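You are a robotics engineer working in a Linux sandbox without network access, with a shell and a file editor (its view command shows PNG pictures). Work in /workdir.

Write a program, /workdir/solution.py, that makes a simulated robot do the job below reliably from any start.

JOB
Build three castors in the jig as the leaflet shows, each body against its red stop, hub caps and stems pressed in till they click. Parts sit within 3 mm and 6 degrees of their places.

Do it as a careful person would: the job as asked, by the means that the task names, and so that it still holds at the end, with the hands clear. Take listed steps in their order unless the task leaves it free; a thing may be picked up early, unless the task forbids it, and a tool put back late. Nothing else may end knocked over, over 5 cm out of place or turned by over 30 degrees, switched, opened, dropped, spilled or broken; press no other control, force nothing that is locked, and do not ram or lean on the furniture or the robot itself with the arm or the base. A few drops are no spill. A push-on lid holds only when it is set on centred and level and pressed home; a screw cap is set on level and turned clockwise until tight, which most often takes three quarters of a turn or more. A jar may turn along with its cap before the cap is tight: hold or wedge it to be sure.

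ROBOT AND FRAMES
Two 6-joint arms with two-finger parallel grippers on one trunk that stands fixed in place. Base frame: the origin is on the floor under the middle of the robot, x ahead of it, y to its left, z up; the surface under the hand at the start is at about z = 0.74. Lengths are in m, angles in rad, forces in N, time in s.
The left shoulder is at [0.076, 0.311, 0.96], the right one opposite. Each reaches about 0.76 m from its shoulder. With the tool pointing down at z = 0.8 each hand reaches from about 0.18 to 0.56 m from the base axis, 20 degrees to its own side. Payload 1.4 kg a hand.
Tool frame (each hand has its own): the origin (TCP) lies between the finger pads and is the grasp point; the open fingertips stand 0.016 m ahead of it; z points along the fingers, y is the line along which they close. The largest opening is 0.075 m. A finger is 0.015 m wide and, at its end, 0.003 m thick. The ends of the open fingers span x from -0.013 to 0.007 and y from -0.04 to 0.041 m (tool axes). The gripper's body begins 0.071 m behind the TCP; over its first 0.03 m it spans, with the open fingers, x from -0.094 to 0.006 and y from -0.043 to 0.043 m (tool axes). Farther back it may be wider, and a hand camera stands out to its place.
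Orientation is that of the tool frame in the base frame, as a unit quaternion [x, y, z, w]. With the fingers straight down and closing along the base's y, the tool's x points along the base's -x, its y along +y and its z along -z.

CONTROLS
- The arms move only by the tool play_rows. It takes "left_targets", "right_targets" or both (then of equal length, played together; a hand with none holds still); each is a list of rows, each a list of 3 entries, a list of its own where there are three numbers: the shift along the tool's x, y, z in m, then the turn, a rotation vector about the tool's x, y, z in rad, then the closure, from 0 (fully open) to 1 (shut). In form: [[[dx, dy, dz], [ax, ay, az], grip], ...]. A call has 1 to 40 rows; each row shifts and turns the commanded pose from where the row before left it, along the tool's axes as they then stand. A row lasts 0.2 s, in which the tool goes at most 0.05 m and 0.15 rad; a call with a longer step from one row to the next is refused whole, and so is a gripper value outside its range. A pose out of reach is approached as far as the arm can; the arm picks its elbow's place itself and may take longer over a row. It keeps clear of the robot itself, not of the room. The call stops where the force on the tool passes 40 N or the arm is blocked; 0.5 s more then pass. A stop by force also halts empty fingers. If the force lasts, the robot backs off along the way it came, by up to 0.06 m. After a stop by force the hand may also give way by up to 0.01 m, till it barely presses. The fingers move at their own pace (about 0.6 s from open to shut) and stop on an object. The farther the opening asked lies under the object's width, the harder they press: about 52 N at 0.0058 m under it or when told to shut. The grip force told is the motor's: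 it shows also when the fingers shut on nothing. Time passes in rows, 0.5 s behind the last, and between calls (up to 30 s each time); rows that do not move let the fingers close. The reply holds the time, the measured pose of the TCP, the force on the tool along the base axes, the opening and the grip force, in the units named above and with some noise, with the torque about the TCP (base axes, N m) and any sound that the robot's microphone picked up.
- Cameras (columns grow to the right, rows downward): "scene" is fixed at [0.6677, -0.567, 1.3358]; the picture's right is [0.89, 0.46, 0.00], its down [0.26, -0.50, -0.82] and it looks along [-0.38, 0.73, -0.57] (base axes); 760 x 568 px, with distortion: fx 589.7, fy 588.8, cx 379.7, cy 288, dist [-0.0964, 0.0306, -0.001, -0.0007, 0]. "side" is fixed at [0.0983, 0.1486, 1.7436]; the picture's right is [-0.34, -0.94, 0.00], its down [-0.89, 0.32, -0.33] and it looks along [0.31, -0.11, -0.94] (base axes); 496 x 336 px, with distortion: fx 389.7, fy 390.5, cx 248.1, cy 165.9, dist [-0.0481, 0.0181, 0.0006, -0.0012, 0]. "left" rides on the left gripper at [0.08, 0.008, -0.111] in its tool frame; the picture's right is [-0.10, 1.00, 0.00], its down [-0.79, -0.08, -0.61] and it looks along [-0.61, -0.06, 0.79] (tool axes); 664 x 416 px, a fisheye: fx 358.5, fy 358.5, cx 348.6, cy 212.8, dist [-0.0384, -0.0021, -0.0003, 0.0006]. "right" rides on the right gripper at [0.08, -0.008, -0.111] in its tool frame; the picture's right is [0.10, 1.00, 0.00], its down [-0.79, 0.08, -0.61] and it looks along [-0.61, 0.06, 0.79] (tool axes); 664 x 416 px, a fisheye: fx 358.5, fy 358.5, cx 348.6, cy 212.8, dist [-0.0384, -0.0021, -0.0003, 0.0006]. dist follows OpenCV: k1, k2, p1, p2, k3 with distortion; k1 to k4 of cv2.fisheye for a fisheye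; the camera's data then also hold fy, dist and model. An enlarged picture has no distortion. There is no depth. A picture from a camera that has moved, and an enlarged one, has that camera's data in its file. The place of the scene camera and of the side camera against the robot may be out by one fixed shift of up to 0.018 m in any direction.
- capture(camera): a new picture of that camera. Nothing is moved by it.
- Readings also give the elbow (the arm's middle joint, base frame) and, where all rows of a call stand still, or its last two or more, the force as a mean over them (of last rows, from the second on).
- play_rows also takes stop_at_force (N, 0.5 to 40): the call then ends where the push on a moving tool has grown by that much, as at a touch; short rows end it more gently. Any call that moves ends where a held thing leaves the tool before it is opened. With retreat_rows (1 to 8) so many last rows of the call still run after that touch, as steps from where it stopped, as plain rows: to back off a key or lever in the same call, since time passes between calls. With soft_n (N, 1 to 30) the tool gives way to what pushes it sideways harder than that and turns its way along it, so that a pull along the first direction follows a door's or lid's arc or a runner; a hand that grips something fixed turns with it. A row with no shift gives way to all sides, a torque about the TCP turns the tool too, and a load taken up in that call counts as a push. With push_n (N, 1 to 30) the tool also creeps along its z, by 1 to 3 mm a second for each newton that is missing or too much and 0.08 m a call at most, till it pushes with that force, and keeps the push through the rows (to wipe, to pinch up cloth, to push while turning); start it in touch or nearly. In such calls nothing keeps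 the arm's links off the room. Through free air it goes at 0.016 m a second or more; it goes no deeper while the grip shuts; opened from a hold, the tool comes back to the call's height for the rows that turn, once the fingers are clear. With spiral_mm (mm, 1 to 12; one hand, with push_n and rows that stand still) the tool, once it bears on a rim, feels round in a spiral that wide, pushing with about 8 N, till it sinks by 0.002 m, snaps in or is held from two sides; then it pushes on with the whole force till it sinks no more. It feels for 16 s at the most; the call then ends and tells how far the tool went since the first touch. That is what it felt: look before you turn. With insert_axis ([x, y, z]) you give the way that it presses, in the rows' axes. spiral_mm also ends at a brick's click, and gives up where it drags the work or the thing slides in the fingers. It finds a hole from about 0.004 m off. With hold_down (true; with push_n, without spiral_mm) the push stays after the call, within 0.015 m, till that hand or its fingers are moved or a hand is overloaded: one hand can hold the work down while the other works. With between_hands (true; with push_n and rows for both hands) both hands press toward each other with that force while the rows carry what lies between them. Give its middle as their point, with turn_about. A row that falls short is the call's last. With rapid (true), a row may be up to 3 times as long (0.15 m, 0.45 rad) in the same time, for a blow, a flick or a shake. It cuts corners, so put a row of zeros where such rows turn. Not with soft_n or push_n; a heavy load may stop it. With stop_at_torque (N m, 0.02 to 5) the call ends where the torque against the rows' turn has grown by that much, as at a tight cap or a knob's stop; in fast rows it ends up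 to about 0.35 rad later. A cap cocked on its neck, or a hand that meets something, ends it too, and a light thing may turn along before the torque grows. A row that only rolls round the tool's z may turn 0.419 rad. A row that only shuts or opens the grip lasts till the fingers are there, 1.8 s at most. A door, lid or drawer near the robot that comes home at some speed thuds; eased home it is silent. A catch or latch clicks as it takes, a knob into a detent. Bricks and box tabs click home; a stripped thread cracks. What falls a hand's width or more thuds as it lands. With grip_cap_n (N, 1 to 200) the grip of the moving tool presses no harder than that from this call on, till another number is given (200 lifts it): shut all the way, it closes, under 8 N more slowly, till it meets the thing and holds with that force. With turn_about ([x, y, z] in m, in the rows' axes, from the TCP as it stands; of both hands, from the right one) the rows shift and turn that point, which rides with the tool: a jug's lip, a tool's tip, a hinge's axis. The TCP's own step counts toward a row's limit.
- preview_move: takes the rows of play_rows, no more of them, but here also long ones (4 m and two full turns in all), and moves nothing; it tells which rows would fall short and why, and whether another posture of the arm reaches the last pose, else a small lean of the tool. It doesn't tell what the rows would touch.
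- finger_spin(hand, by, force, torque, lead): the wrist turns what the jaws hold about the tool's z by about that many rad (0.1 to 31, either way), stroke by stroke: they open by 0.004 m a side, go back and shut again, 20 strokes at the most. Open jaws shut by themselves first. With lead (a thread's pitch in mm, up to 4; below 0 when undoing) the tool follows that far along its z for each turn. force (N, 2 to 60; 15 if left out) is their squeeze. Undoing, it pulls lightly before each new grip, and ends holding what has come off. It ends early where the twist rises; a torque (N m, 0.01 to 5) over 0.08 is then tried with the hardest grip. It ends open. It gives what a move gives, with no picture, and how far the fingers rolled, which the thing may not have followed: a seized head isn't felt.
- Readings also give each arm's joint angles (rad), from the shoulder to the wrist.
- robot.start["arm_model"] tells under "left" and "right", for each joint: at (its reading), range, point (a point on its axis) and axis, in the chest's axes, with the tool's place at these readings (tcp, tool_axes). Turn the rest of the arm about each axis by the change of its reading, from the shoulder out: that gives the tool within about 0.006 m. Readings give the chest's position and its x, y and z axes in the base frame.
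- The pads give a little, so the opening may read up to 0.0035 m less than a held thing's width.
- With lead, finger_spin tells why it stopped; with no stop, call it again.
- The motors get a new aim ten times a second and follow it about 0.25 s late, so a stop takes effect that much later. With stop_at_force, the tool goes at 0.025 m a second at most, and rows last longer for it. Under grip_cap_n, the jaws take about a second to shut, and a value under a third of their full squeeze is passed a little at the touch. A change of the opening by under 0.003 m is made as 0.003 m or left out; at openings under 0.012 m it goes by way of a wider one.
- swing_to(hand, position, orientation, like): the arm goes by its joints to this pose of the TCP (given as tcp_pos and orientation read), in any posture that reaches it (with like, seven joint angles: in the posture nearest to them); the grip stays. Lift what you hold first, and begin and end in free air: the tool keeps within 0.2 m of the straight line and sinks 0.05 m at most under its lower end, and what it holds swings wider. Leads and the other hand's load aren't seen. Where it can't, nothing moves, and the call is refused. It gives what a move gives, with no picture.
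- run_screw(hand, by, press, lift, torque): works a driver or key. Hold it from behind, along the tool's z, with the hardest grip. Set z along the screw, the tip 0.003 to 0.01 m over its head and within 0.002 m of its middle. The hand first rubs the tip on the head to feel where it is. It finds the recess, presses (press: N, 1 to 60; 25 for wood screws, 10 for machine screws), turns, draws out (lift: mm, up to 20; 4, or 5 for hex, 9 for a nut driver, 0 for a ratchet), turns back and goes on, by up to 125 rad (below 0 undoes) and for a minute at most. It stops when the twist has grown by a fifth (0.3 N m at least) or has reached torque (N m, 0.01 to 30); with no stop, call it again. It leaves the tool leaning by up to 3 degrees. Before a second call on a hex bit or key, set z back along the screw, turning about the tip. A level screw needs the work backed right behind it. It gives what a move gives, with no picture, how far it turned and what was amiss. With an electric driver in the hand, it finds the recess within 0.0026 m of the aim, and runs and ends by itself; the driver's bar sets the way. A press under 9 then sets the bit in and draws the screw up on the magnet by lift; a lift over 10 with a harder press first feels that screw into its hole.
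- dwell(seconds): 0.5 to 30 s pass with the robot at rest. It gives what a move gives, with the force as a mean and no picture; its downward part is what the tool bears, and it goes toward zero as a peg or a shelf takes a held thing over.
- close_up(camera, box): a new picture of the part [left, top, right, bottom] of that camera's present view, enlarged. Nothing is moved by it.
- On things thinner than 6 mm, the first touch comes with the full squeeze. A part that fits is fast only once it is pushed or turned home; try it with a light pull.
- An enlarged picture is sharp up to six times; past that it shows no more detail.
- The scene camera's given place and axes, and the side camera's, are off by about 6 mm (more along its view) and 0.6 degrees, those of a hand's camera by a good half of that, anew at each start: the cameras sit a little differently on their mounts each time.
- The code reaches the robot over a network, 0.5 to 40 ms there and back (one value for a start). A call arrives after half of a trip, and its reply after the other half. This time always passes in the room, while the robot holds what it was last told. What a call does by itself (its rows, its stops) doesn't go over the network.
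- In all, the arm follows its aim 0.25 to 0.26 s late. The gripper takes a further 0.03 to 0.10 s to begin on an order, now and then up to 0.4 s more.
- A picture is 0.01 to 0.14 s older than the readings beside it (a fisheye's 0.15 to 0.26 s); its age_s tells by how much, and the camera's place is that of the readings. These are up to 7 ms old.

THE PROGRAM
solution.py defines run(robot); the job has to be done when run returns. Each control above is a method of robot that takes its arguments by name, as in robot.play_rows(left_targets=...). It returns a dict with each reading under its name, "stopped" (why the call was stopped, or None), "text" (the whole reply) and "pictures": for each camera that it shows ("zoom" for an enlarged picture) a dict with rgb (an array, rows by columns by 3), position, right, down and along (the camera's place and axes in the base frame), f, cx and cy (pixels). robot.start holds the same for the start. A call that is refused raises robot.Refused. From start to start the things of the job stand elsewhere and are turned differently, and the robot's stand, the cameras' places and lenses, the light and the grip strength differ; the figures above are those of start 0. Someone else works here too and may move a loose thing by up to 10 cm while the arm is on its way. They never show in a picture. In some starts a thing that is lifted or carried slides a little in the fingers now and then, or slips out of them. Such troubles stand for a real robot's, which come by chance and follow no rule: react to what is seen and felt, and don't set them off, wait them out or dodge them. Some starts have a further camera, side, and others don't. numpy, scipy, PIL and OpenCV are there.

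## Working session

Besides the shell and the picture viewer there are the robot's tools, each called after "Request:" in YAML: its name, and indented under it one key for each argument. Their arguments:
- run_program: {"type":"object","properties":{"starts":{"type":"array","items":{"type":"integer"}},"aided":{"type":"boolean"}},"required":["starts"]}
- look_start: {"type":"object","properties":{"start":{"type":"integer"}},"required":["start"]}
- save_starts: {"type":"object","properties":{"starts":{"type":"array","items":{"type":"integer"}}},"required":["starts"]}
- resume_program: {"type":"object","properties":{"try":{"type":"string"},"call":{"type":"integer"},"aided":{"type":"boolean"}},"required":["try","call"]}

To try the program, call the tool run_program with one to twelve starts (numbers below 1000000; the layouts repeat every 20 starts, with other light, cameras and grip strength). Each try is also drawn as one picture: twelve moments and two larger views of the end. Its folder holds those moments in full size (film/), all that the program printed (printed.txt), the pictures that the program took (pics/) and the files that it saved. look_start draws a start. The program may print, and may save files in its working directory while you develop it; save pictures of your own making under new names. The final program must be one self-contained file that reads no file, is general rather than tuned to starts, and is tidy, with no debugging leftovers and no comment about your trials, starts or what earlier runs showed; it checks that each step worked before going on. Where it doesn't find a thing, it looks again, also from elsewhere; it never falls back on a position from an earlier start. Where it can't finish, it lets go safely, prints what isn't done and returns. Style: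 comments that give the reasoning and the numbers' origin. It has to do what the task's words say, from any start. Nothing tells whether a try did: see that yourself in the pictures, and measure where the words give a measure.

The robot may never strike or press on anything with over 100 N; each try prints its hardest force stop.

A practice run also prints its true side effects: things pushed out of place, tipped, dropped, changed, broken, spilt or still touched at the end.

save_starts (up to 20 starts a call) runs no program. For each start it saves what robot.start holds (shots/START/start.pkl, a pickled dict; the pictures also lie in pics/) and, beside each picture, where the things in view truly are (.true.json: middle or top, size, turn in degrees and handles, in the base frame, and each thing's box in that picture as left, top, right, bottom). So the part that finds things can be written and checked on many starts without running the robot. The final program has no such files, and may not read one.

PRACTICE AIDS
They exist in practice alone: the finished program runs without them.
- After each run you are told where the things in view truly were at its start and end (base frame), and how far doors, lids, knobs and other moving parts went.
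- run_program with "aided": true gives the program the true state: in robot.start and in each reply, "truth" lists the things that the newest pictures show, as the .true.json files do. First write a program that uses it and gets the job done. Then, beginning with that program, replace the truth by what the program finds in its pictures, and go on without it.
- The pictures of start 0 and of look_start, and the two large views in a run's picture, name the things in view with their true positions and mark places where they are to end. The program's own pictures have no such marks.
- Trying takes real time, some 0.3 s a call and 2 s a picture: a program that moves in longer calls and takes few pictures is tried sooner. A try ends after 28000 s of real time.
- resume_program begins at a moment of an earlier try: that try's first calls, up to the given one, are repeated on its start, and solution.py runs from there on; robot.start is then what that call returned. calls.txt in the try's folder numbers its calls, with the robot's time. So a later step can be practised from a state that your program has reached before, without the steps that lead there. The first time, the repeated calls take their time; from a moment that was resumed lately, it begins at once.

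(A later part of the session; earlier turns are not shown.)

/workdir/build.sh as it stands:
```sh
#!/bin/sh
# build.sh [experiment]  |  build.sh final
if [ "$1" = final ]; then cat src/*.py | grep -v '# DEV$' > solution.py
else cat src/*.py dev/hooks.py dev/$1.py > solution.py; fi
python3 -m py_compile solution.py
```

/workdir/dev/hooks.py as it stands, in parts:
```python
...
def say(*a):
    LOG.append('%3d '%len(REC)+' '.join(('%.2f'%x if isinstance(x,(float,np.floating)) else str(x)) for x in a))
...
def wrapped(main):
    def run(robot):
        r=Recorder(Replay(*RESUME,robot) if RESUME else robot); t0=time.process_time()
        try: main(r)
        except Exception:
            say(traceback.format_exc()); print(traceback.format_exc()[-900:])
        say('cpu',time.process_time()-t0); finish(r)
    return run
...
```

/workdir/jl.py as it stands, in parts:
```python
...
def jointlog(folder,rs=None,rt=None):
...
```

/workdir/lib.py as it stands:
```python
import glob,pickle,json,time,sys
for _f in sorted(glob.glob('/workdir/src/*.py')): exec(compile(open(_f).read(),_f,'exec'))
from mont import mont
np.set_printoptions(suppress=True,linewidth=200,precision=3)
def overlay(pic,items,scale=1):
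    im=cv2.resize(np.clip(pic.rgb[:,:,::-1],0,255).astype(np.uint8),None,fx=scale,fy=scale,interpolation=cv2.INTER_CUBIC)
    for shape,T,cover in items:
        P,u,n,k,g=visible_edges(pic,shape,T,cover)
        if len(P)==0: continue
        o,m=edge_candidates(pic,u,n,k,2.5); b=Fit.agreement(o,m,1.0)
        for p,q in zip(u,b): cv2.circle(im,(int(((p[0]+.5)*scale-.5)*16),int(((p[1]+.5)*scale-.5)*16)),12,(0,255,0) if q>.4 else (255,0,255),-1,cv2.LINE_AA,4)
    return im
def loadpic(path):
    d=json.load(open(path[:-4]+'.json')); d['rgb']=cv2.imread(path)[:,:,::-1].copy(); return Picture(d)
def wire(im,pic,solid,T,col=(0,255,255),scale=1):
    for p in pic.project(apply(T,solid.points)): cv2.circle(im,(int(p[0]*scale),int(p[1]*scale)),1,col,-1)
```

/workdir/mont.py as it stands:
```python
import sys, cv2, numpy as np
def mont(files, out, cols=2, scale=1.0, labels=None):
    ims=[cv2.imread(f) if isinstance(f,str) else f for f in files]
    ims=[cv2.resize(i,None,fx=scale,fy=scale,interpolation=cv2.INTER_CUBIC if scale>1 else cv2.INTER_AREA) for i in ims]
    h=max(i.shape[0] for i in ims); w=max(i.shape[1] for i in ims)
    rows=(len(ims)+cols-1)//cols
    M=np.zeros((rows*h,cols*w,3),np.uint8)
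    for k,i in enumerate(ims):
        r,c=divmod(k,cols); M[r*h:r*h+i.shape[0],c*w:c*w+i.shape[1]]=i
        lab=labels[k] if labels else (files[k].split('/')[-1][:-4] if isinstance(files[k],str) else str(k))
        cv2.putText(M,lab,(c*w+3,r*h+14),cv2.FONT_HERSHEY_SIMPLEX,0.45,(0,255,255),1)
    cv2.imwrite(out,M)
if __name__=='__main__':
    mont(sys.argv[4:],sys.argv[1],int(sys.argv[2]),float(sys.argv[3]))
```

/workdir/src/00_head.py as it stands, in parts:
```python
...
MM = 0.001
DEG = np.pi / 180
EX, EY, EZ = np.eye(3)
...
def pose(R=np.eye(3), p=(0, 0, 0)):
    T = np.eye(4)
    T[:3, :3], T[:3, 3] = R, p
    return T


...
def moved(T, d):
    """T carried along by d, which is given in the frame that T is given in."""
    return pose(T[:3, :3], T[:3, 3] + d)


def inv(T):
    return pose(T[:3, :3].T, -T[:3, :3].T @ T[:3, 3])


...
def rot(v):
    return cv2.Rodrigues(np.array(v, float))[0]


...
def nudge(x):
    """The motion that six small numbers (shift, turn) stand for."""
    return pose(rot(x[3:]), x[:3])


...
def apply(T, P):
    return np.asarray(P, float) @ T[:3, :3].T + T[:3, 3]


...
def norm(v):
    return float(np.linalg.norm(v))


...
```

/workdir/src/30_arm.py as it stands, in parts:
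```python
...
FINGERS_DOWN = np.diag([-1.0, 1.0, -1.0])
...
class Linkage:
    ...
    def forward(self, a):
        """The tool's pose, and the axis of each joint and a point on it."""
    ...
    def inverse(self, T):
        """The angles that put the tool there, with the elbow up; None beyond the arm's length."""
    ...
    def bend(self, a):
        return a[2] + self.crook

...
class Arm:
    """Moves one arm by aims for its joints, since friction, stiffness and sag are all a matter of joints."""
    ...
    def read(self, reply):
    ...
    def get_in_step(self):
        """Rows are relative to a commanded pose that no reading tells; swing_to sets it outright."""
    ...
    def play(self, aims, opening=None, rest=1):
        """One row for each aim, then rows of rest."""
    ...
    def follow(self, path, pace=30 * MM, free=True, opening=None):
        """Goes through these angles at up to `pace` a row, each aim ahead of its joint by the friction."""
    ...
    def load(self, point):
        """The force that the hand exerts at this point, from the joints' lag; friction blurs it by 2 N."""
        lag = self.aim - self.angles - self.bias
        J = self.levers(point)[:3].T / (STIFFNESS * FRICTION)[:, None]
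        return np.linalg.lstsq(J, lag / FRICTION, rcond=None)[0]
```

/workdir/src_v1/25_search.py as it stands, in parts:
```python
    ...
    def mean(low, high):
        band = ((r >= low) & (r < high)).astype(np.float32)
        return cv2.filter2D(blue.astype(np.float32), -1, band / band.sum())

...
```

```bash
cd /workdir && cat runs/026_start22/log.txt | sed 's/\([0-9]\.[0-9]\)[0-9]/\1/g; s/  */ /g' | cut -c1-200
```

```text
 8 0 [-0.1 0.7 0.1] [-0.1 0.7 0.0] [-0.1 0.7 -0.0] [-0.2 0.7 -0.1] [-0.2 0.7 -0.1] | [ 1.6 -1.1 0.7 0.0 -0.8 -3.8] [-0.0 0.5 0.2 -0.0 -0.0 0.0]
 13 1 [-1.9 0.3 -0.4] [-1.9 0.3 -0.4] [-1.9 0.3 -0.4] [-1.9 0.3 -0.4] [-1.9 0.3 -0.5] | [-1.4 -4.8 8.4 -2.0 0.3 -0.0] [ 0. 0.2 0.0 -0.0 -0. 0.0]
 18 0 [-0.3 0.3 1.5] [-0.3 0.3 1.4] [-0.4 0.4 1.3] [-0.4 0.4 1.2] [-0.5 0.4 1.2] | [ 0.3 -6.7 3.1 -0.2 0.2 -0.0] [ 0.0 0.4 0.4 0.1 -0. -0.0]
 23 1 [ 1.3 -0.4 1.7 ] [ 1.3 -0.4 1.7 ] [ 1.3 -0.4 1.6] [ 1.2 -0.3 1.6] [ 1.2 -0.3 1.5] | [ 0.4 -2.2 -3.5 -0.5 0.1 1.9] [ 0.1 0.2 0.2 0.0 0.0 -0.0]
 28 0 [-0.5 -0.9 -0.0] [-0.5 -0.8 -0.0] [-0.6 -0.8 -0.1] [-0.6 -0.8 -0.2] [-0.7 -0.8 -0.2] | [-2.3 -0.4 0.9 -1.0 -2.1 -1.9] [ 0.0 -0.3 1.2 -0.4 0.0 0.0]
 33 1 [ 0.9 0.6 -0.4] [ 0.8 0.6 -0.5] [ 0.8 0.6 -0.5] [ 0.8 0.7 -0.5] [ 0.8 0.7 -0.5] | [ 2.5 1.3 0.4 -3.8 -0.2 -1.9] [ 0.1 0.0 0.2 0.1 0.0 -0.0]
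 38 0 [-0.9 -1.2 0.9] [-0.9 -1.1 0.8] [-0.9 -1.2 0.7] [-0.9 -1.2 0.7] [-0.9 -1.2 0.6] | [-4.4 -0.9 -3. 6.1 1.9 4.0] [-0.2 1.2 -0.3 0.1 -0.1 0.0]
 43 1 [ 1.3 -0.2 1.6 ] [ 1.2 -0.2 1.6 ] [ 1.2 -0.1 1.5] [ 1.2 -0.1 1.5] [ 1.2 -0.1 1.4] | [ 0.4 -1.8 -3.6 -0.3 0.3 -2.0] [ 0.1 0.2 0.2 0.0 0.0 -0.0]
 48 0 [-0.3 -0.2 1.0] [-0.3 -0.2 0.9] [-0.4 -0.1 0.9] [-0.4 -0.1 0.8] [-0.5 -0.1 0.7] | [-0.0 -2.1 -1.5 3.5 -2.1 0.0] [ 0.0 0.4 0.4 0.1 -0. -0.0]
 53 1 [0.9 0.2 0.2] [0.9 0.2 0.2] [0.8 0.3 0.1 ] [0.8 0.3 0.1 ] [0.8 0.3 0.1 ] | [ 1.8 0.7 -1.7 -1.3 -0.2 -0. ] [ 0.1 -0.4 1.0 -0.5 0.0 0.0]
 58 0 [ 0.2 -0.0 -0.0] [ 0.1 -0.0 -0.1] [ 0.1 -0.0 -0.1] [ 0.0 0.0 -0.2] [ 0.0 0.0 -0.3] | [ 0.0 -2.4 4.2 -5.8 0.2 -0.0] [ 0.0 0.4 0.4 0.1 0. -0.0]
 63 1 [-0.6 0.0 0.0] [-0.6 0.0 0.0] [-0.7 0.1 -0.0] [-0.8 0.0 -0.0] [-0.8 0.0 -0.1] | [ 0.1 -3.6 4.9 -3.0 -1.8 -2.0] [-0.3 0.2 0.2 0.0 -0.1 0.0]
 68 0 [0.1 1.2 0.9] [0.0 1.2 0.8] [0.0 1.3 0.8] [-0. 1.3 0.8 ] [-0.0 1.3 0.7] | [ 2.8 0.2 -5.3 8.5 0.2 -1.1 ] [ 0.1 -0.0 1.1 -0.7 0.0 0.0]
 73 1 [-1.0 -0.7 -0.7] [-1.0 -0.7 -0.8] [-1.0 -0.7 -0.8] [-1.0 -0.7 -0.8] [-1.0 -0.7 -0.8] | [-3.2 0.2 2.7 -0.6 1.5 5.0] [ 0. 0.2 0.0 -0.0 -0. 0.0]
 73 [[ -3.5 -10. -9. -3.2 -7. -7. ]
 [ 3.5 8.4 3.8 6. 6.4 6.1 ]]
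 80 0 [ 0.6 -0.5 2.0] [ 0.6 -0.5 1.9] [ 0.5 -0.5 1.8] [ 0.5 -0.5 1.7] [ 0.4 -0.5 1.6] | [-0.4 -5.2 1.5 -3.6 -1.7 4.9] [ 0.0 0.5 0.4 0.1 0.0 -0.0]
 85 1 [-0.6 -0.0 -1.4] [-0.7 -0.0 -1.4] [-0.7 -0.0 -1.5] [-0.7 -0.0 -1.5] [-0.7 -0.0 -1.6] | [-1.0 3.8 -1.4 2.7 3.8 0.0] [ 0.0 0.2 0.2 0.0 0.0 -0. ]
 90 0 [0.2 0.3 0.8] [0.2 0.3 0.7] [0.1 0.3 0.7 ] [0.1 0.3 0.6 ] [0.0 0.2 0.5] | [ 0.5 -0.9 -1.9 0.9 0.2 -0.1] [-0.0 -0.3 1.7 -1.0 -0.0 0. ]
 95 1 [ 0.5 -0.5 -0.4] [ 0.4 -0.5 -0.5 ] [ 0.4 -0.6 -0.5] [ 0.4 -0.6 -0.5] [ 0.4 -0.6 -0.6] | [-1.1 -0.5 3.2 -5.3 -0.5 0.1] [-0.1 0.2 0.2 0.1 -0.0 0.0]
100 0 [-0.7 0.3 -3.5] [-0.7 0.2 -3.5] [-0.8 0.2 -3.6] [-0.8 0.2 -3.6] [-0.9 0.2 -3.7] | [ 0.9 7.5 0.7 -1.4 0.2 -0.0] [-0.0 0.1 0.3 0.2 -0.0 0.0]
105 1 [0.6 0.4 2.2] [0.6 0.4 2.2] [0.5 0.4 2.1] [0.5 0.4 2.1] [0.5 0.4 2.0] | [ 0.3 -3.6 -2.6 1.1 0.3 -1.1] [ 0.0 0.2 0.2 0.0 0.0 -0. ]
110 0 [-0.5 0.7 -3.7] [-0.6 0.7 -3.8] [-0.6 0.7 -3.8] [-0.7 0.7 -3.9] [-0.7 0.8 -3.9] | [ 1.9 9.4 -1.7 -0.5 -0.3 0.1] [ 0.2 -0.3 1.2 -0.5 0.0 -0.0]
115 1 [-0.4 -0.6 1.1 ] [-0.4 -0.6 1.0] [-0.5 -0.7 1.0] [-0.5 -0.7 0.9] [-0.5 -0.7 0.9] | [-0.3 -5.0 4.2 -1.2 -1.9 -0.0] [-0.6 0.2 0.2 0.1 1.7 0.0]
120 0 [ 0.0 -1.0 -0.0] [ 0. -1.0 -0.1] [ 0.0 -1.1 -0.1] [-0.0 -1.1 -0.2] [-0.0 -1.1 -0.3] | [-1.5 2.5 -4.5 5.5 -1.6 0.9] [-0.1 0.4 0.2 0.0 -0.0 0.0]
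125 1 [ 0.1 0.2 -0.4 ] [ 0.0 0.2 -0.4 ] [ 0.0 0.2 -0.4 ] [ 0.0 0.2 -0.5] [-0.0 0.2 -0.5] | [-0.1 2.3 -2.8 1.5 1.7 2.0] [ 0.2 0.0 0.6 -0.3 0.0 -0.0]
130 0 [-0.7 -0.9 -1.2] [-0.8 -1.0 -1.3] [-0.8 -1.0 -1.4] [-0.8 -1.0 -1.4] [-0.9 -1.0 -1.5] | [-0.7 0.7 3.3 -0.1 -1.8 -0.0] [-0.0 0.3 0.4 0.2 -0.0 0.0]
135 1 [-1.3 -0.9 -3.8] [-1.3 -0.9 -3.9] [-1.3 -0.9 -3.9] [-1.4 -0.9 -3.9] [-1.4 -1.0 -4.0] | [-1.4 6.6 3.1 0.1 0.2 -2.0] [-0.1 0.2 0.2 0.0 -0.0 0.0]
140 0 [-0.0 0.2 0.7] [-0.0 0.2 0.6] [-0.1 0.2 0.5 ] [-0.2 0.3 0.4] [-0.2 0.3 0.3] | [ 0.5 -2.6 1.8 -1.4 -0.3 0.1] [ 0.2 0.2 1.1 -0.5 0.0 -0.0]
145 1 [-0.4 -1.1 -3.5] [-0.5 -1.1 -3.6] [-0.5 -1.1 -3.6] [-0.6 -1.2 -3.6] [-0.6 -1.2 -3.7] | [-2.5 3.1 8.6 -8.7 1.9 1.9] [-0.1 -0. 0.7 -0.2 -0.0 -0. ]
145 [[ -3.5 -10. -8.1 0.7 -6.4 -5.9]
 [ 4.0 10.4 -1.0 3.9 6.4 6.1 ]]
145 cpu 0.5
```

```bash
cd /workdir && cat > dev/x9.py <<'E'
def main(robot):
    arm=Arm(robot,'left'); arm.get_in_step(); rng=np.random.default_rng(0); out=[]
    T=pose(rot(-EY*20*DEG)@FINGERS_DOWN,(0.52,0.42,-0.08)); a=arm.linkage.inverse(T)
    arm.follow([arm.linkage.inverse(moved(T,EZ*0.04))]); arm.follow([a],4*MM)
    f=lambda v:' '.join('%.0f'%(x*1e3) for x in v)
    for j in (1,2):
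        e=np.eye(6)[j]
        for sg in (1,-1):
            lag=[]
            for k in range(26):
                arm.play([arm.aim+sg*2e-3*e],rest=1); lag.append((arm.aim-arm.angles)[j])
            say('joint',j,sg,f(lag))
    d=np.array([0,1,0.6,-1.6,0,0])*0.03
    for name,prof in (('cos11',(1-np.cos(np.linspace(0,np.pi,12)[1:]))/2),('lin12',np.linspace(0,1,13)[1:]),('lin5',np.linspace(0,1,6)[1:]),('lin2',[.5,1]),('lin1',[1]),):
        L=[]
        for k in range(12):
            b=a+rng.normal(size=6)*0.004*[1,1,1,1,0,0]
            arm.play([b-d*1.3]*2+[b-d*1.3+1.3*d*s for s in prof],rest=1); L.append(arm.aim-arm.angles)
        L=np.array(L); say(name,'mean',f(L.mean(0)),'sd',L.std(0)*1e3,'|',f(L[:,1]),'|',f(L[:,2]),'|',f(L[:,3]))
    for name,amp in (('dither',[1,-.8,.64,-.5,.4,-.3,.22,-.15,.08,0]),('dither2',[1,1,-.8,-.8,.64,.64,-.5,-.5,.4,.4,-.3,-.3,.22,.22,-.15,-.15,.08,.08,0])):
        L=[]
        for k in range(12):
            b=a+rng.normal(size=6)*0.004*[1,1,1,1,0,0]
            arm.play([b+np.array([8,25,-25,16,14,14])*1e-3*s for s in amp],rest=1); L.append(arm.aim-arm.angles)
        L=np.array(L); say(name,'mean',f(L.mean(0)),'sd',L.std(0)*1e3,'|',f(L[:,1]),'|',f(L[:,2]),'|',f(L[:,3]))
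run=wrapped(main)
E
./build.sh x9
```

```text
(no output)
```

Request:
run_program:
  starts: [22,25]

```text
start 22: the program ran to its end; ended at 334 s after 191 calls; force stops 0; side effects: none; picture: runs/027_start22/film.png
truly, at the start (base frame, m): castor axle middle [0.299, -0.09, 0.78], turned -139.0 degrees; castor wheel middle [0.279, 0.486, 0.757], turned -90.0 degrees; castor wheel middle [0.269, 0.346, 0.757], turned 102.0 degrees; castor body middle [0.289, 0.009, 0.758], turned -90.0 degrees; castor axle middle [0.566, -0.013, 0.78], turned 178.0 degrees; castor wheel middle [0.578, 0.517, 0.757], turned 125.0 degrees; castor wheel middle [0.359, 0.406, 0.757], turned -90.0 degrees; castor body middle [0.379, 0.009, 0.758], turned -90.0 degrees; castor axle middle [0.473, -0.149, 0.747], turned 1.0 degrees; castor wheel middle [0.412, 0.511, 0.757], turned 96.0 degrees; castor wheel middle [0.439, 0.406, 0.757], turned -90.0 degrees; castor body middle [0.469, 0.009, 0.758], turned -90.0 degrees; hub cap middle [0.529, 0.261, 0.755], turned -90.0 degrees; castor stem middle [0.521, 0.476, 0.766], turned -90.0 degrees; hub cap middle [0.529, 0.201, 0.755], turned -90.0 degrees; castor stem middle [0.521, 0.421, 0.766], turned -90.0 degrees
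truly, at the end (base frame, m): castor axle middle [0.299, -0.09, 0.78], turned -139.0 degrees; castor wheel middle [0.279, 0.486, 0.757], turned -90.0 degrees; castor wheel middle [0.269, 0.346, 0.757], turned 102.0 degrees; castor body middle [0.289, 0.009, 0.758], turned -90.0 degrees; castor axle middle [0.566, -0.013, 0.78], turned 178.0 degrees; castor wheel middle [0.578, 0.517, 0.757], turned 125.0 degrees; castor wheel middle [0.359, 0.406, 0.757], turned -90.0 degrees; castor body middle [0.379, 0.009, 0.758], turned -90.0 degrees; castor axle middle [0.473, -0.149, 0.747], turned 1.0 degrees; castor wheel middle [0.412, 0.511, 0.757], turned 96.0 degrees; castor wheel middle [0.439, 0.406, 0.757], turned -90.0 degrees; castor body middle [0.469, 0.009, 0.758], turned -90.0 degrees; hub cap middle [0.529, 0.261, 0.755], turned -90.0 degrees; castor stem middle [0.521, 0.476, 0.766], turned -90.0 degrees; hub cap middle [0.529, 0.201, 0.755], turned -90.0 degrees; castor stem middle [0.521, 0.421, 0.766], turned -90.0 degrees

start 25: the program ran to its end; ended at 339 s after 191 calls; force stops 0; side effects: none; picture: runs/027_start25/film.png
truly, at the start (base frame, m): castor axle middle [0.343, -0.105, 0.747], turned 178.0 degrees; castor wheel middle [0.314, 0.521, 0.757], turned -90.0 degrees; castor wheel middle [0.314, 0.406, 0.757], turned 48.0 degrees; castor body middle [0.324, 0.044, 0.758], turned -90.0 degrees; castor axle middle [0.301, -0.047, 0.78], turned -47.0 degrees; castor wheel middle [0.394, 0.521, 0.757], turned -90.0 degrees; castor wheel middle [0.394, 0.441, 0.757], turned -90.0 degrees; castor body middle [0.414, 0.044, 0.758], turned -90.0 degrees; castor axle middle [0.28, 0.105, 0.78], turned -95.0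 degrees; castor wheel middle [0.474, 0.521, 0.757], turned -90.0 degrees; castor wheel middle [0.627, 0.541, 0.757], turned -19.0 degrees; castor body middle [0.504, 0.044, 0.758], turned -90.0 degrees; hub cap middle [0.564, 0.296, 0.755], turned -90.0 degrees; castor stem middle [0.556, 0.512, 0.766], turned -90.0 degrees; hub cap middle [0.564, 0.236, 0.755], turned -90.0 degrees; castor stem middle [0.556, 0.457, 0.766], turned -90.0 degrees
truly, at the end (base frame, m): castor axle middle [0.343, -0.105, 0.747], turned 178.0 degrees; castor wheel middle [0.314, 0.521, 0.757], turned -90.0 degrees; castor wheel middle [0.314, 0.406, 0.757], turned 48.0 degrees; castor body middle [0.324, 0.044, 0.758], turned -90.0 degrees; castor axle middle [0.301, -0.047, 0.78], turned -47.0 degrees; castor wheel middle [0.394, 0.521, 0.757], turned -90.0 degrees; castor wheel middle [0.394, 0.441, 0.757], turned -90.0 degrees; castor body middle [0.414, 0.044, 0.758], turned -90.0 degrees; castor axle middle [0.28, 0.105, 0.78], turned -95.0 degrees; castor wheel middle [0.474, 0.521, 0.757], turned -90.0 degrees; castor wheel middle [0.627, 0.541, 0.757], turned -19.0 degrees; castor body middle [0.504, 0.044, 0.758], turned -90.0 degrees; hub cap middle [0.564, 0.296, 0.755], turned -90.0 degrees; castor stem middle [0.556, 0.512, 0.766], turned -90.0 degrees; hub cap middle [0.564, 0.236, 0.755], turned -90.0 degrees; castor stem middle [0.556, 0.457, 0.766], turned -90.0 degrees
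```

```bash
cd /workdir && cat runs/027_start22/log.txt runs/027_start25/log.txt | sed 's/\([0-9]\.[0-9]\)[0-9]/\1/g; s/  */ /g' | cut -c1-220
```

```text
 29 joint 1 1 8 10 10 12 13 15 12 12 14 15 10 11 13 13 14 16 13 7 8 10 12 12 14 13 15 17
 55 joint 1 -1 15 11 9 4 1 -1 -3 -4 -5 -8 -9 -11 -12 -9 -10 -12 -14 -15 -17 -12 -14 -15 -17 -15 -16 -18
 81 joint 2 1 5 1 2 6 1 3 4 -1 0 2 4 -1 3 5 -1 2 4 5 8 5 7 -4 -2 0 1 2
107 joint 2 -1 1 -1 -2 -5 -2 -4 -7 -6 -1 5 2 3 1 1 -1 -3 -5 -4 -2 8 5 3 3 0 -1 3
119 cos11 mean 0 11 5 -5 -2 -1 sd [2.1 2.0 4.6 3.4 0.8 1.8] | 9 11 12 9 10 16 14 13 11 11 10 11 | 13 5 9 9 0 -5 -0 5 7 4 10 7 | -13 -1 -7 -8 -4 1 -4 -3 -6 -4 -7 -5
131 lin12 mean -0 13 4 -4 -1 -0 sd [2.3 1.1 3.4 2.5 1.2 1.4] | 13 13 12 14 14 15 12 11 14 16 15 14 | 5 4 5 6 4 -3 8 9 6 1 -1 1 | -4 -2 -6 -4 -5 0 -8 -9 -6 -2 -2 -2
143 lin5 mean 1 13 5 -5 -0 1 sd [1.6 3.5 4.4 4.7 0.7 0.8] | 9 17 18 17 8 8 10 14 11 13 12 14 | 12 1 -2 4 6 12 4 1 7 8 9 -0 | -11 -3 1 -6 -14 -9 -2 1 -6 -7 -5 2
155 lin2 mean 0 14 2 -2 -0 -0 sd [1.9 2.3 6.3 4.3 0.1 1.5] | 18 16 12 13 12 15 13 14 11 12 13 18 | -1 6 17 7 -4 3 -8 1 9 1 1 -3 | 2 -1 -10 -3 -4 -6 7 -4 -4 1 -2 1
167 lin1 mean 1 12 7 -2 -0 -0 sd [2.1 4.9 8.9 6.3 0.1 1.2] | 22 15 8 6 3 11 8 14 15 15 12 13 | -2 15 22 18 13 10 10 6 1 -7 -6 11 | 5 -8 -11 -5 -1 -10 -8 -0 2 6 9 -1
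179 dither mean 1 -3 -3 0 -2 1 sd [1.2 3.0 4.4 2.7 1.6 1.1] | -1 -7 -7 -7 -8 -3 -1 2 -1 -4 -2 -1 | -9 5 -1 -4 2 -4 2 -1 -9 -5 2 -7 | 4 -3 -1 -3 -2 3 -4 2 0 4 1 2
191 dither2 mean 1 2 -5 3 -3 0 sd [1. 2.3 4.5 2.8 1.3 1.7] | -2 5 -1 3 4 -1 -1 3 3 1 5 1 | -7 -12 2 0 -1 -5 -2 -5 -8 -12 -10 -3 | 5 5 3 -2 -2 8 1 3 6 4 4 0
191 cpu 0.7
 29 joint 1 1 11 13 15 17 12 14 16 16 9 10 11 14 15 11 13 14 16 16 11 13 11 13 15 16 12 14
 55 joint 1 -1 12 10 8 6 4 2 -0 -1 -3 -5 -7 -9 -11 -12 -14 -16 -17 -20 -19 -20 -22 -15 -16 -18 -17 -18
 81 joint 2 1 1 1 3 3 1 3 -1 1 1 -2 0 -0 -2 0 1 1 3 5 7 -1 1 2 3 5 7 1
107 joint 2 -1 -0 -2 -4 2 0 -2 -3 -3 -1 -1 -3 -2 -4 2 -0 -2 -4 -6 -4 0 -2 1 -1 -3 -2 -4
119 cos11 mean 1 12 7 -8 -2 1 sd [2.1 2.7 4.5 4.6 0.9 1.1] | 13 12 13 9 10 10 18 13 12 11 17 10 | 6 9 7 13 9 13 -4 8 9 7 1 11 | -6 -9 -8 -14 -9 -15 2 -10 -8 -9 -2 -12
131 lin12 mean -0 12 7 -7 -0 2 sd [1.9 1.1 2.4 2.1 1.4 0.7] | 11 12 13 14 11 13 13 13 13 13 10 13 | 7 3 7 3 10 3 6 8 7 6 9 10 | -8 -5 -8 -4 -10 -4 -8 -9 -6 -7 -9 -10
143 lin5 mean 1 13 8 -8 -3 1 sd [1.6 2.6 4.2 3.9 0.3 1.0] | 10 13 13 14 12 10 15 19 12 13 10 17 | 13 8 6 6 7 13 4 -1 10 8 14 2 | -13 -8 -11 -8 -6 -14 -6 -1 -10 -7 -12 -2
155 lin2 mean -1 13 8 -6 -1 1 sd [2.0 1.8 2.8 2.7 1.4 0.8] | 13 15 10 12 16 14 13 12 11 13 10 14 | 7 10 8 11 3 9 7 9 10 11 13 4 | -5 -7 -9 -8 0 -8 -6 -8 -4 -10 -7 -2
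167 lin1 mean 0 15 8 -5 2 1 sd [1.9 1.9 3.6 3.8 0.6 1.1] | 18 18 17 15 13 17 16 12 13 16 17 14 | 6 2 11 12 5 7 9 2 15 11 10 7 | -2 2 -4 -6 -4 -0 -6 -1 -12 -11 -5 -5
179 dither mean 1 -2 -4 2 -2 1 sd [0.8 2.3 2.1 2.3 1.2 1.1] | -0 -4 -2 -2 -6 -4 1 2 -6 -3 -3 -2 | -3 -6 -3 -4 -3 -6 -4 1 -1 -7 -4 -5 | -0 2 3 1 -1 4 1 -3 0 4 5 4
191 dither2 mean 1 1 -6 5 -1 2 sd [0.4 1.5 2.8 1.9 1.1 1.7] | 2 3 0 -2 -2 2 2 0 1 1 0 0 | -3 -9 -6 -4 -2 -6 -12 -7 -5 -7 -4 -10 | 4 6 6 2 1 5 6 5 6 4 4 8
191 cpu 0.7
```

```bash
cd /workdir && cat > tmp/a3.py <<'E'
exec(open('/workdir/jl.py').read().split("if __name__")[0])
d=pickle.load(open('runs/027_start22/rec.pkl','rb'))
class R: pass
r=R(); r.start=d['start']; A=Arm(r,'left'); L=A.linkage
np.set_printoptions(precision=1,formatter={'float':lambda x:'%6.1f'%x})
print(L.upper,L.fore,L.link,L.offset,L.crook)
for o in jointlog('runs/027_start22'):
    if 72<=o['i']<=107:
        C=A.chest@L.forward(o['aim'])[0]
        print(o['i'],'dq',(o['q']-o['before'])[1:4]*1e3,'lag',(o['aim']-o['q'])[1:4]*1e3,'cmd',C[:3,3]*1e3,'tcp',np.array(o['reply']['left_tcp_pos'])*1e3,'F',np.array(o['reply']['left_force']), d['rec'][o['i']-1][1]['left_targets'][0][:2] if o['i']%8==0 else '')
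print(L.bend(o['q']))
E
python3 tmp/a3.py
```

```text
0.26403395614958314 0.2522206573617633 0.07397306924924055 [   0.0   -0.0    0.2] -0.24007782383716392
72 dq [  -0.3   -0.1    0.0] lag [ -10.5    3.9    2.5] cmd [ 508.1  419.5  865.0] tcp [ 509.1  418.8  861.4] F [   2.9    1.1    0.1] [[0.0007, -0.0001, 0.0003], [0.0005, 0.0019, -0.0002]]
73 dq [  -0.3    0.8    4.0] lag [ -10.1    5.1   -1.7] cmd [ 507.6  419.3  864.4] tcp [ 508.1  418.2  861.2] F [   4.2    1.2   -1.0] 
74 dq [   0.6   -0.8    0.9] lag [ -10.7    7.5   -2.2] cmd [ 507.0  419.2  863.9] tcp [ 507.8  418.9  861.1] F [   1.0    0.7   -0.4] 
75 dq [  -0.6    4.6   -2.1] lag [ -10.0    5.0   -0.3] cmd [ 506.5  419.0  863.3] tcp [ 507.0  418.7  860.2] F [   3.7    0.6    0.7] 
76 dq [   0.0    0.0    0.0] lag [ -10.0    6.7    0.0] cmd [ 505.9  418.9  862.8] tcp [ 507.0  418.7  860.2] F [   2.3    0.6   -0.1] 
77 dq [  -0.7   12.9   -3.2] lag [  -9.5   -3.5    2.7] cmd [ 505.2  418.6  862.2] tcp [ 504.0  418.2  857.1] F [   0.0   -0.9   -0.2] 
78 dq [  -0.2   -0.1    0.0] lag [  -9.4   -1.6    2.9] cmd [ 504.7  418.5  861.7] tcp [ 503.9  418.7  857.2] F [   1.1    0.0   -1.0] 
79 dq [  -0.0    0.0    0.0] lag [  -9.2    0.3    2.8] cmd [ 504.1  418.3  861.1] tcp [ 504.0  418.3  857.2] F [   0.5    0.6   -0.8] 
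80 dq [  -0.1    1.0    0.0] lag [  -9.1    1.2    3.0] cmd [ 503.5  418.2  860.6] tcp [ 503.7  418.3  857.0] F [   4.5    1.2    0.1] [[0.0007, -0.0001, 0.0003], [0.0005, 0.0019, -0.0002]]
81 dq [   0.1    0.9    5.9] lag [  -9.0    2.1   -3.0] cmd [ 503.0  418.1  860.0] tcp [ 502.0  417.7  856.6] F [  -0.5    0.3   -0.9] 
82 dq [  -0.5   -0.4    1.9] lag [  -8.7    0.7   -4.8] cmd [ 503.5  418.2  860.6] tcp [ 501.7  417.8  856.9] F [  -1.6   -0.6   -0.5] 
83 dq [  -0.5   -0.2   -5.9] lag [  -8.2   -1.0    1.0] cmd [ 504.1  418.3  861.1] tcp [ 503.3  417.7  857.3] F [   1.2   -0.1   -0.2] 
84 dq [   0.1   -0.8    1.2] lag [  -8.5   -2.1   -0.2] cmd [ 504.7  418.5  861.7] tcp [ 503.2  418.1  857.4] F [  -0.1   -0.6   -0.8] 
85 dq [  -0.1    0.7   -1.3] lag [  -8.3   -4.7    0.9] cmd [ 505.2  418.6  862.2] tcp [ 503.4  417.5  857.3] F [  -0.2   -0.5   -0.3] 
86 dq [   0.7   -4.6   -0.0] lag [  -8.8   -2.8    1.4] cmd [ 505.9  418.9  862.8] tcp [ 504.5  418.6  858.2] F [   2.2    0.0   -0.8] 
87 dq [  -0.2   -0.0    0.1] lag [  -8.6   -4.5    1.0] cmd [ 506.5  419.0  863.3] tcp [ 504.5  418.6  858.3] F [   2.4    0.2   -0.8] 
88 dq [  -0.5    1.0   -0.7] lag [  -8.2   -7.5    2.0] cmd [ 507.0  419.2  863.9] tcp [ 504.5  418.6  858.3] F [  -0.2    1.3   -0.3] [[-0.0007, 0.0002, -0.0004], [-0.0004, -0.0019, 0.0002]]
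89 dq [  -0.1   -3.3    2.8] lag [  -8.1   -5.9   -1.2] cmd [ 507.6  419.3  864.4] tcp [ 504.8  418.5  859.2] F [  -1.1   -0.4   -0.3] 
90 dq [   0.1   -7.2    3.7] lag [  -8.2   -0.7   -4.7] cmd [ 508.1  419.5  865.0] tcp [ 506.1  418.6  861.0] F [  -1.8   -0.5   -0.6] 
91 dq [  -0.1   -7.6    4.5] lag [  -8.1    5.0   -9.4] cmd [ 508.7  419.6  865.5] tcp [ 507.1  419.7  863.0] F [  -2.3   -0.7   -0.1] 
92 dq [  -1.2    0.4   -3.0] lag [  -6.6    2.0   -6.0] cmd [ 509.3  419.8  866.1] tcp [ 508.1  418.4  863.5] F [   2.6    1.2   -0.6] 
93 dq [   0.2   -3.1    0.8] lag [  -6.8    3.2   -7.0] cmd [ 509.9  419.9  866.6] tcp [ 508.7  419.3  864.2] F [  -3.0   -1.1    0.0] 
94 dq [  -0.2   -0.0    0.1] lag [  -6.7    1.2   -6.9] cmd [ 510.5  420.1  867.2] tcp [ 508.7  419.3  864.3] F [  -3.2   -1.0   -1.1] 
95 dq [   1.0   -1.7   -1.2] lag [  -7.8    1.2   -6.1] cmd [ 511.0  420.3  867.7] tcp [ 509.2  419.8  864.4] F [  -0.2   -0.2   -0.7] 
96 dq [  -1.1    0.5   -7.0] lag [  -6.9   -1.2    1.0] cmd [ 511.6  420.4  868.3] tcp [ 510.9  419.8  864.9] F [   3.0    0.1    0.6] [[-0.0007, 0.0001, -0.0004], [-0.0004, -0.0019, 0.0001]]
97 dq [  -0.3   -0.8    1.4] lag [  -6.6   -2.5   -0.2] cmd [ 512.1  420.6  868.9] tcp [ 510.7  420.5  865.2] F [   1.1    0.4   -0.3] 
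98 dq [  -0.2    0.9   -1.0] lag [  -6.5   -5.0    0.5] cmd [ 512.7  420.7  869.4] tcp [ 510.6  420.6  865.1] F [   0.7    0.0   -1.3] 
99 dq [   0.5   -3.5    3.2] lag [  -6.7   -4.3   -2.2] cmd [ 513.3  420.9  870.0] tcp [ 511.0  420.2  865.7] F [  -1.5   -1.0   -0.9] 
100 dq [  -0.8   -4.4    0.0] lag [  -6.0   -1.7   -2.4] cmd [ 513.9  421.0  870.5] tcp [ 512.2  421.0  867.3] F [  -3.2   -1.2   -0.9] 
101 dq [   0.4  -11.4    0.4] lag [  -6.5    7.8   -2.7] cmd [ 514.4  421.2  871.1] tcp [ 515.4  421.3  870.3] F [   3.0    0.1    0.3] 
102 dq [  -0.4    1.0   -0.8] lag [  -6.1    4.9   -2.2] cmd [ 515.0  421.3  871.6] tcp [ 515.4  421.2  870.2] F [   0.3    0.7    0.0] 
103 dq [  -0.3    0.2    3.4] lag [  -5.9    2.9   -5.5] cmd [ 515.5  421.5  872.2] tcp [ 514.6  420.9  870.2] F [  -2.2   -0.4   -0.3] 
104 dq [   0.8   -1.9   -1.4] lag [  -6.7    3.0   -4.3] cmd [ 516.1  421.6  872.7] tcp [ 515.5  420.8  870.4] F [  -0.2   -0.2    0.2] [[-0.0007, 0.0001, -0.0003], [-0.0005, -0.0019, 0.0001]]
105 dq [  -0.3    0.1    0.3] lag [  -6.1    0.0   -4.0] cmd [ 516.7  421.8  873.4] tcp [ 515.5  420.4  870.5] F [  -0.8   -0.1   -0.7] 
106 dq [  -0.3   -0.2   -0.1] lag [  -5.9   -1.4   -4.3] cmd [ 517.3  421.9  873.9] tcp [ 515.5  420.9  870.7] F [  -3.1   -0.7   -1.5] 
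107 dq [  -1.1   -6.3    1.2] lag [  -4.8    2.8   -5.4] cmd [ 517.8  422.2  874.5] tcp [ 516.8  422.3  872.9] F [   3.0    0.2   -0.6] 
1.0638500830487045
```

```bash
cd /workdir && cat > dev/x9.py <<'E'
def main(robot):
    arm=Arm(robot,'left'); arm.get_in_step(); rng=np.random.default_rng(0); out=[]
    T=pose(rot(-EY*20*DEG)@FINGERS_DOWN,(0.45,0.25,-0.08)); a=arm.linkage.inverse(T)
    arm.follow([arm.linkage.inverse(moved(T,EZ*0.04))]); arm.follow([a],4*MM)
    f=lambda v:' '.join('%.0f'%(x*1e3) for x in v)
    g=lambda v:' '.join('%.1f'%(x*1e3) for x in v)
    Z=[[0,0,0],[0,0,0],0]
    def raw(rows): arm.read(robot.play_rows(left_targets=rows))
    def tiny(s): return [[s*1e-4,0,0],[0,0,0],0]
    for name,mk in (('tiny',lambda k:[tiny((-1)**k),Z]),('tiny10',lambda k:[tiny(1),tiny(-1)]*5+[Z]),('zero',lambda k:[Z]*4),('grip',lambda k:[[[0,0,0],[0,0,0],0.5*(k%2==0)]]*3)):
        arm.follow([arm.linkage.inverse(moved(T,EZ*0.02))]); arm.follow([a],4*MM)
        L=[arm.aim-arm.angles];P=[arm.read_pose[:3,3]]
        for k in range(12):
            raw(mk(k)); L.append(arm.aim-arm.angles); P.append(arm.read_pose[:3,3])
        L=np.array(L); say(name,'sd',np.std(P,0)*1e3,*['| '+f(L[:,j]) for j in range(6)])
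    tip=np.array([0,0,0.015])
    def trial(name,prof,way,n=12):
        L=[];P=[]
        for k in range(n):
            E=moved(T,rng.normal(size=3)*2*MM); b=arm.linkage.inverse(E); d=b-arm.linkage.inverse(moved(E,-way))
            d=d+np.sign(d)*np.array([7,24,12,8,0,0])*1e-3*(np.abs(d)>0.004)
            arm.play([b-d*0.7,b-d*1.3,b-d*1.3]+[b-d+d*s for s in prof],rest=1); L.append(arm.aim-arm.angles)
            P.append(apply(arm.linkage.forward(arm.angles)[0],tip)-apply(E,tip))
        L=np.array(L); say(name,'lag',f(L.mean(0)),'sd',g(L.std(0)),'tip',g(np.mean(P,0)),'sd',g(np.std(P,0)))
    for way in (-EZ*8*MM,EX*8*MM):
        for n in (4,8,16,32): trial('lin%d'%n,np.linspace(0,1,n+1)[1:],way)
        trial('cos8',(1-np.cos(np.linspace(0,np.pi,9)[1:]))/2,way)
run=wrapped(main)
E
./build.sh x9
```

```text
(no output)
```

Request:
run_program:
  starts: [22]

```text
start 22: the program ran to its end; ended at 585 s after 179 calls; force stops 0; side effects: none; picture: runs/028_start22/film.png
truly, at the start (base frame, m): castor axle middle [0.299, -0.09, 0.78], turned -139.0 degrees; castor wheel middle [0.279, 0.486, 0.757], turned -90.0 degrees; castor wheel middle [0.269, 0.346, 0.757], turned 102.0 degrees; castor body middle [0.289, 0.009, 0.758], turned -90.0 degrees; castor axle middle [0.566, -0.013, 0.78], turned 178.0 degrees; castor wheel middle [0.578, 0.517, 0.757], turned 125.0 degrees; castor wheel middle [0.359, 0.406, 0.757], turned -90.0 degrees; castor body middle [0.379, 0.009, 0.758], turned -90.0 degrees; castor axle middle [0.473, -0.149, 0.747], turned 1.0 degrees; castor wheel middle [0.412, 0.511, 0.757], turned 96.0 degrees; castor wheel middle [0.439, 0.406, 0.757], turned -90.0 degrees; castor body middle [0.469, 0.009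, 0.758], turned -90.0 degrees; hub cap middle [0.529, 0.261, 0.755], turned -90.0 degrees; castor stem middle [0.521, 0.476, 0.766], turned -90.0 degrees; hub cap middle [0.529, 0.201, 0.755], turned -90.0 degrees; castor stem middle [0.521, 0.421, 0.766], turned -90.0 degrees
truly, at the end (base frame, m): castor axle middle [0.299, -0.09, 0.78], turned -139.0 degrees; castor wheel middle [0.279, 0.486, 0.757], turned -90.0 degrees; castor wheel middle [0.269, 0.346, 0.757], turned 102.0 degrees; castor body middle [0.289, 0.009, 0.758], turned -90.0 degrees; castor axle middle [0.566, -0.013, 0.78], turned 178.0 degrees; castor wheel middle [0.578, 0.517, 0.757], turned 125.0 degrees; castor wheel middle [0.359, 0.406, 0.757], turned -90.0 degrees; castor body middle [0.379, 0.009, 0.758], turned -90.0 degrees; castor axle middle [0.473, -0.149, 0.747], turned 1.0 degrees; castor wheel middle [0.412, 0.511, 0.757], turned 96.0 degrees; castor wheel middle [0.439, 0.406, 0.757], turned -90.0 degrees; castor body middle [0.469, 0.009, 0.758], turned -90.0 degrees; hub cap middle [0.529, 0.261, 0.755], turned -90.0 degrees; castor stem middle [0.521, 0.476, 0.766], turned -90.0 degrees; hub cap middle [0.529, 0.201, 0.755], turned -90.0 degrees; castor stem middle [0.521, 0.421, 0.766], turned -90.0 degrees
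```

```bash
cd /workdir && cat runs/028_start22/log.txt | sed 's/  */ /g' | cut -c1-330
```

```text
 17 tiny sd [0.15 0.34 0.57] | -2 -2 -2 -2 -0 -1 -1 -0 0 0 -0 -0 -0 | 11 11 10 9 10 10 10 10 9 9 8 8 8 | 6 6 6 6 6 4 4 4 4 4 3 4 4 | -6 -6 -4 -4 -4 -2 -2 -2 -2 -2 -1 -2 -1 | 1 1 1 1 1 1 1 1 1 1 1 1 1 | 5 5 5 5 3 3 3 3 3 3 3 3 3
 31 tiny10 sd [0.49 0.18 0.91] | -2 -2 -2 -2 -2 -0 -2 -2 -1 -1 -1 -2 -1 | 11 11 11 10 10 9 9 9 9 9 8 9 8 | 2 -2 -3 -4 -4 -5 -5 -5 -5 -5 -5 -6 -5 | 1 1 5 5 5 6 6 6 6 6 6 6 5 | 5 5 5 5 5 5 5 5 5 5 5 5 5 | 3 3 3 3 3 3 3 3 3 3 3 3 3
 45 zero sd [0.17 0.04 0.29] | 3 3 3 3 3 3 3 3 3 3 3 3 3 | 12 12 12 12 12 12 11 11 11 11 11 11 11 | 9 8 8 8 8 8 8 7 7 7 7 7 7 | -10 -9 -10 -9 -10 -10 -10 -9 -9 -9 -9 -9 -9 | -7 -7 -7 -7 -7 -7 -7 -7 -7 -7 -7 -7 -7 | -7 -7 -7 -7 -7 -7 -7 -7 -7 -7 -7 -7 -7
 59 grip sd [0.35 0.34 1.01] | -2 -1 -2 -1 -1 -2 -1 1 -1 -1 -2 1 -2 | 11 10 9 8 9 8 6 7 6 6 6 6 6 | 5 2 1 -1 -1 -1 -1 -1 -1 -3 -3 -2 -3 | -5 0 1 4 3 2 2 4 0 4 4 2 4 | 8 3 5 1 1 1 1 -2 -0 -0 1 -4 0 | 5 1 3 3 1 3 1 1 1 1 1 1 1
 71 lin4 lag -0 10 5 -3 -1 0 sd 1.6 2.0 3.1 3.0 1.6 2.8 tip 2.0 0.0 5.1 sd 0.6 0.6 0.4
 83 lin8 lag 0 8 4 -3 -1 1 sd 1.9 2.7 2.9 3.0 2.2 3.0 tip 1.5 -0.1 4.1 sd 0.9 0.6 1.1
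 95 lin16 lag -0 10 3 -3 1 7 sd 1.8 3.0 3.1 3.6 1.2 3.4 tip 1.1 -0.1 4.6 sd 0.9 0.7 1.1
107 lin32 lag 7 9 5 -6 -12 10 sd 2.8 3.6 3.1 4.0 7.8 2.6 tip 1.0 -0.3 4.8 sd 0.8 0.7 1.2
119 cos8 lag 12 6 10 -10 -24 11 sd 1.5 2.3 4.3 3.8 1.2 2.8 tip 1.4 -0.0 4.8 sd 1.0 0.5 1.1
131 lin4 lag 12 8 -7 0 -24 9 sd 2.0 3.2 3.8 2.9 1.5 2.8 tip -1.7 0.2 1.1 sd 0.9 0.7 0.7
143 lin8 lag 12 8 -8 1 -24 13 sd 2.7 3.0 5.2 3.6 2.4 3.7 tip -1.6 0.4 1.2 sd 1.0 0.8 0.6
155 lin16 lag 14 12 -13 7 -28 19 sd 2.2 2.3 3.3 2.9 2.7 3.4 tip -1.6 0.5 1.4 sd 0.5 0.6 0.4
167 lin32 lag 22 22 -30 25 -45 23 sd 3.7 6.2 11.0 10.9 8.3 2.6 tip -1.7 0.7 1.4 sd 0.7 0.6 0.6
179 cos8 lag 29 30 -42 42 -61 24 sd 2.1 3.0 4.6 3.2 1.4 2.8 tip -0.8 0.7 1.8 sd 0.8 0.8 0.4
179 cpu 0.88
```

```bash
cd /workdir && cat > tmp/a4.py <<'E'
exec(open('/workdir/lib.py').read())
def run(folder,rule,side='left'):
    d=pickle.load(open(folder+'/rec.pkl','rb'))
    class R: pass
    r=R(); r.start=d['start']; a=Arm(r,side); C=None; out=[]
    for i,(name,kw,q) in enumerate(d['rec'],1):
        if name=='swing_to' and kw['hand']==side: C=pose(Rotation.from_quat(kw['orientation']).as_matrix(),kw['position'])
        if name=='play_rows' and side+'_targets' in kw:
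            C=rule(C,kw[side+'_targets']); a.read(q); out.append(a.linkage.inverse(inv(a.chest)@C)-a.angles)
    return np.array(out)*1e3
def mk(rs=9,rt=9,thr=0,qrow=None,qcall=None,tthr=0):
    def rq(C,n): return pose(Rotation.from_quat(Rotation.from_matrix(C[:3,:3]).as_quat().round(n)).as_matrix(),C[:3,3])
    def rule(C,rows):
        for s,t,g in rows:
            t=np.round(t,rt); s=np.round(s,rs)
            if norm(t)<thr: t=t*0
            if norm(s)<tthr: s=s*0
            C=C@nudge(np.r_[s,t])
            if qrow: C=rq(C,qrow)
        return rq(C,qcall) if qcall else C
    return rule
if __name__=='__main__':
  for name,rule in dict(plain=mk(),rt3=mk(rt=3),thr1=mk(thr=1e-3),thr2=mk(thr=2e-3),thr5=mk(thr=5e-4),qrow3=mk(qrow=3),qrow4=mk(qrow=4),qcall3=mk(qcall=3)).items():
    L=run('runs/028_start22',rule)[57:]
    print(name,L.std(0),L[-12:].mean(0))
E
python3 tmp/a4.py; python3 - <<'E'
import pickle
d=pickle.load(open('/workdir/runs/028_start22/rec.pkl','rb'))
for i in (100,160): print(d['rec'][i][1]['left_targets'][:9],d['rec'][i][2]['time_s']-d['rec'][i-1][2]['time_s'])
E
sed -n 100,101p runs/028_start22/calls.txt | cut -c1-500
```

```text
plain [ 9.406  7.801 16.79  15.919 19.368  8.308] [ 28.945  29.554 -42.088  42.128 -60.888  23.827]
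rt3 [43.152 36.265 55.136 61.653 96.016 38.795] [ 140.559  119.039 -160.282  179.255 -314.942  102.955]
thr1 [  9.78  108.113 209.59  292.224  20.227   8.121] [  30.105 -269.793  592.451 -850.465  -64.401   20.513]
thr2 [ 11.654 139.284 357.091 694.152  24.776   7.665] [   33.737    49.875   987.697 -2114.203   -73.966    16.255]
thr5 [ 9.405  7.802 16.789 15.918 19.369  8.308] [ 28.976  30.888 -44.215  44.515 -61.109  23.277]
qrow3 [ 25.445 111.327 205.007 272.256  43.409 109.405] [  64.391 -264.124  544.878 -744.924  -71.688  297.999]
qrow4 [12.601  8.425 13.845 15.661 25.726 14.671] [ 39.307  12.459 -14.353   9.781 -81.894  38.931]
qcall3 [ 9.406  7.807 16.794 15.921 19.368  8.309] [ 28.978  29.116 -41.38   41.238 -60.839  23.748]
[[[-0.0025, -0.0023, -0.0122], [0.0025, -0.0194, -0.0009], 0.0], [[-0.0059, -0.0003, -0.0107], [0.0021, -0.0167, -0.0007], 0.0], [[-0.0, 0.0, 0.0], [-0.0, 0.0, -0.0], 0.0], [[0.0033, 0.0002, 0.0059], [-0.0012, 0.0092, 0.0004], 0.0], [[0.0003, -0.0, 0.0005], [-0.0001, 0.0009, 0.0], 0.0], [[0.0004, -0.0, 0.0006], [-0.0001, 0.0009, 0.0001], 0.0], [[0.0003, 0.0, 0.0005], [-0.0001, 0.0008, 0.0], 0.0], [[0.0003, 0.0, 0.0006], [-0.0001, 0.0009, 0.0], 0.0], [[0.0003, 0.0, 0.0005], [-0.0001, 0.0009, 0.0001], 0.0]] 7.699999999999989
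[[[0.0138, -0.0008, -0.008], [0.0018, -0.0139, -0.0006], 0.0], [[0.0035, 0.0001, -0.0047], [0.0016, -0.0118, -0.0006], 0.0], [[0.0, -0.0, -0.0], [-0.0, -0.0, 0.0], 0.0], [[-0.0019, -0.0, 0.0026], [-0.0009, 0.0065, 0.0003], 0.0], [[-0.0002, -0.0, 0.0003], [-0.0001, 0.0006, 0.0], 0.0], [[-0.0002, -0.0, 0.0002], [-0.0001, 0.0006, 0.0001], 0.0], [[-0.0002, -0.0, 0.0003], [-0.0, 0.0007, 0.0], 0.0], [[-0.0001, -0.0, 0.0002], [-0.0001, 0.0006, 0.0], 0.0], [[-0.0002, -0.0, 0.0003], [-0.0001, 0.0006, 0.0001], 0.0]] 7.699999999999989
100 253.3 s play_rows
101 261.0 s play_rows
```

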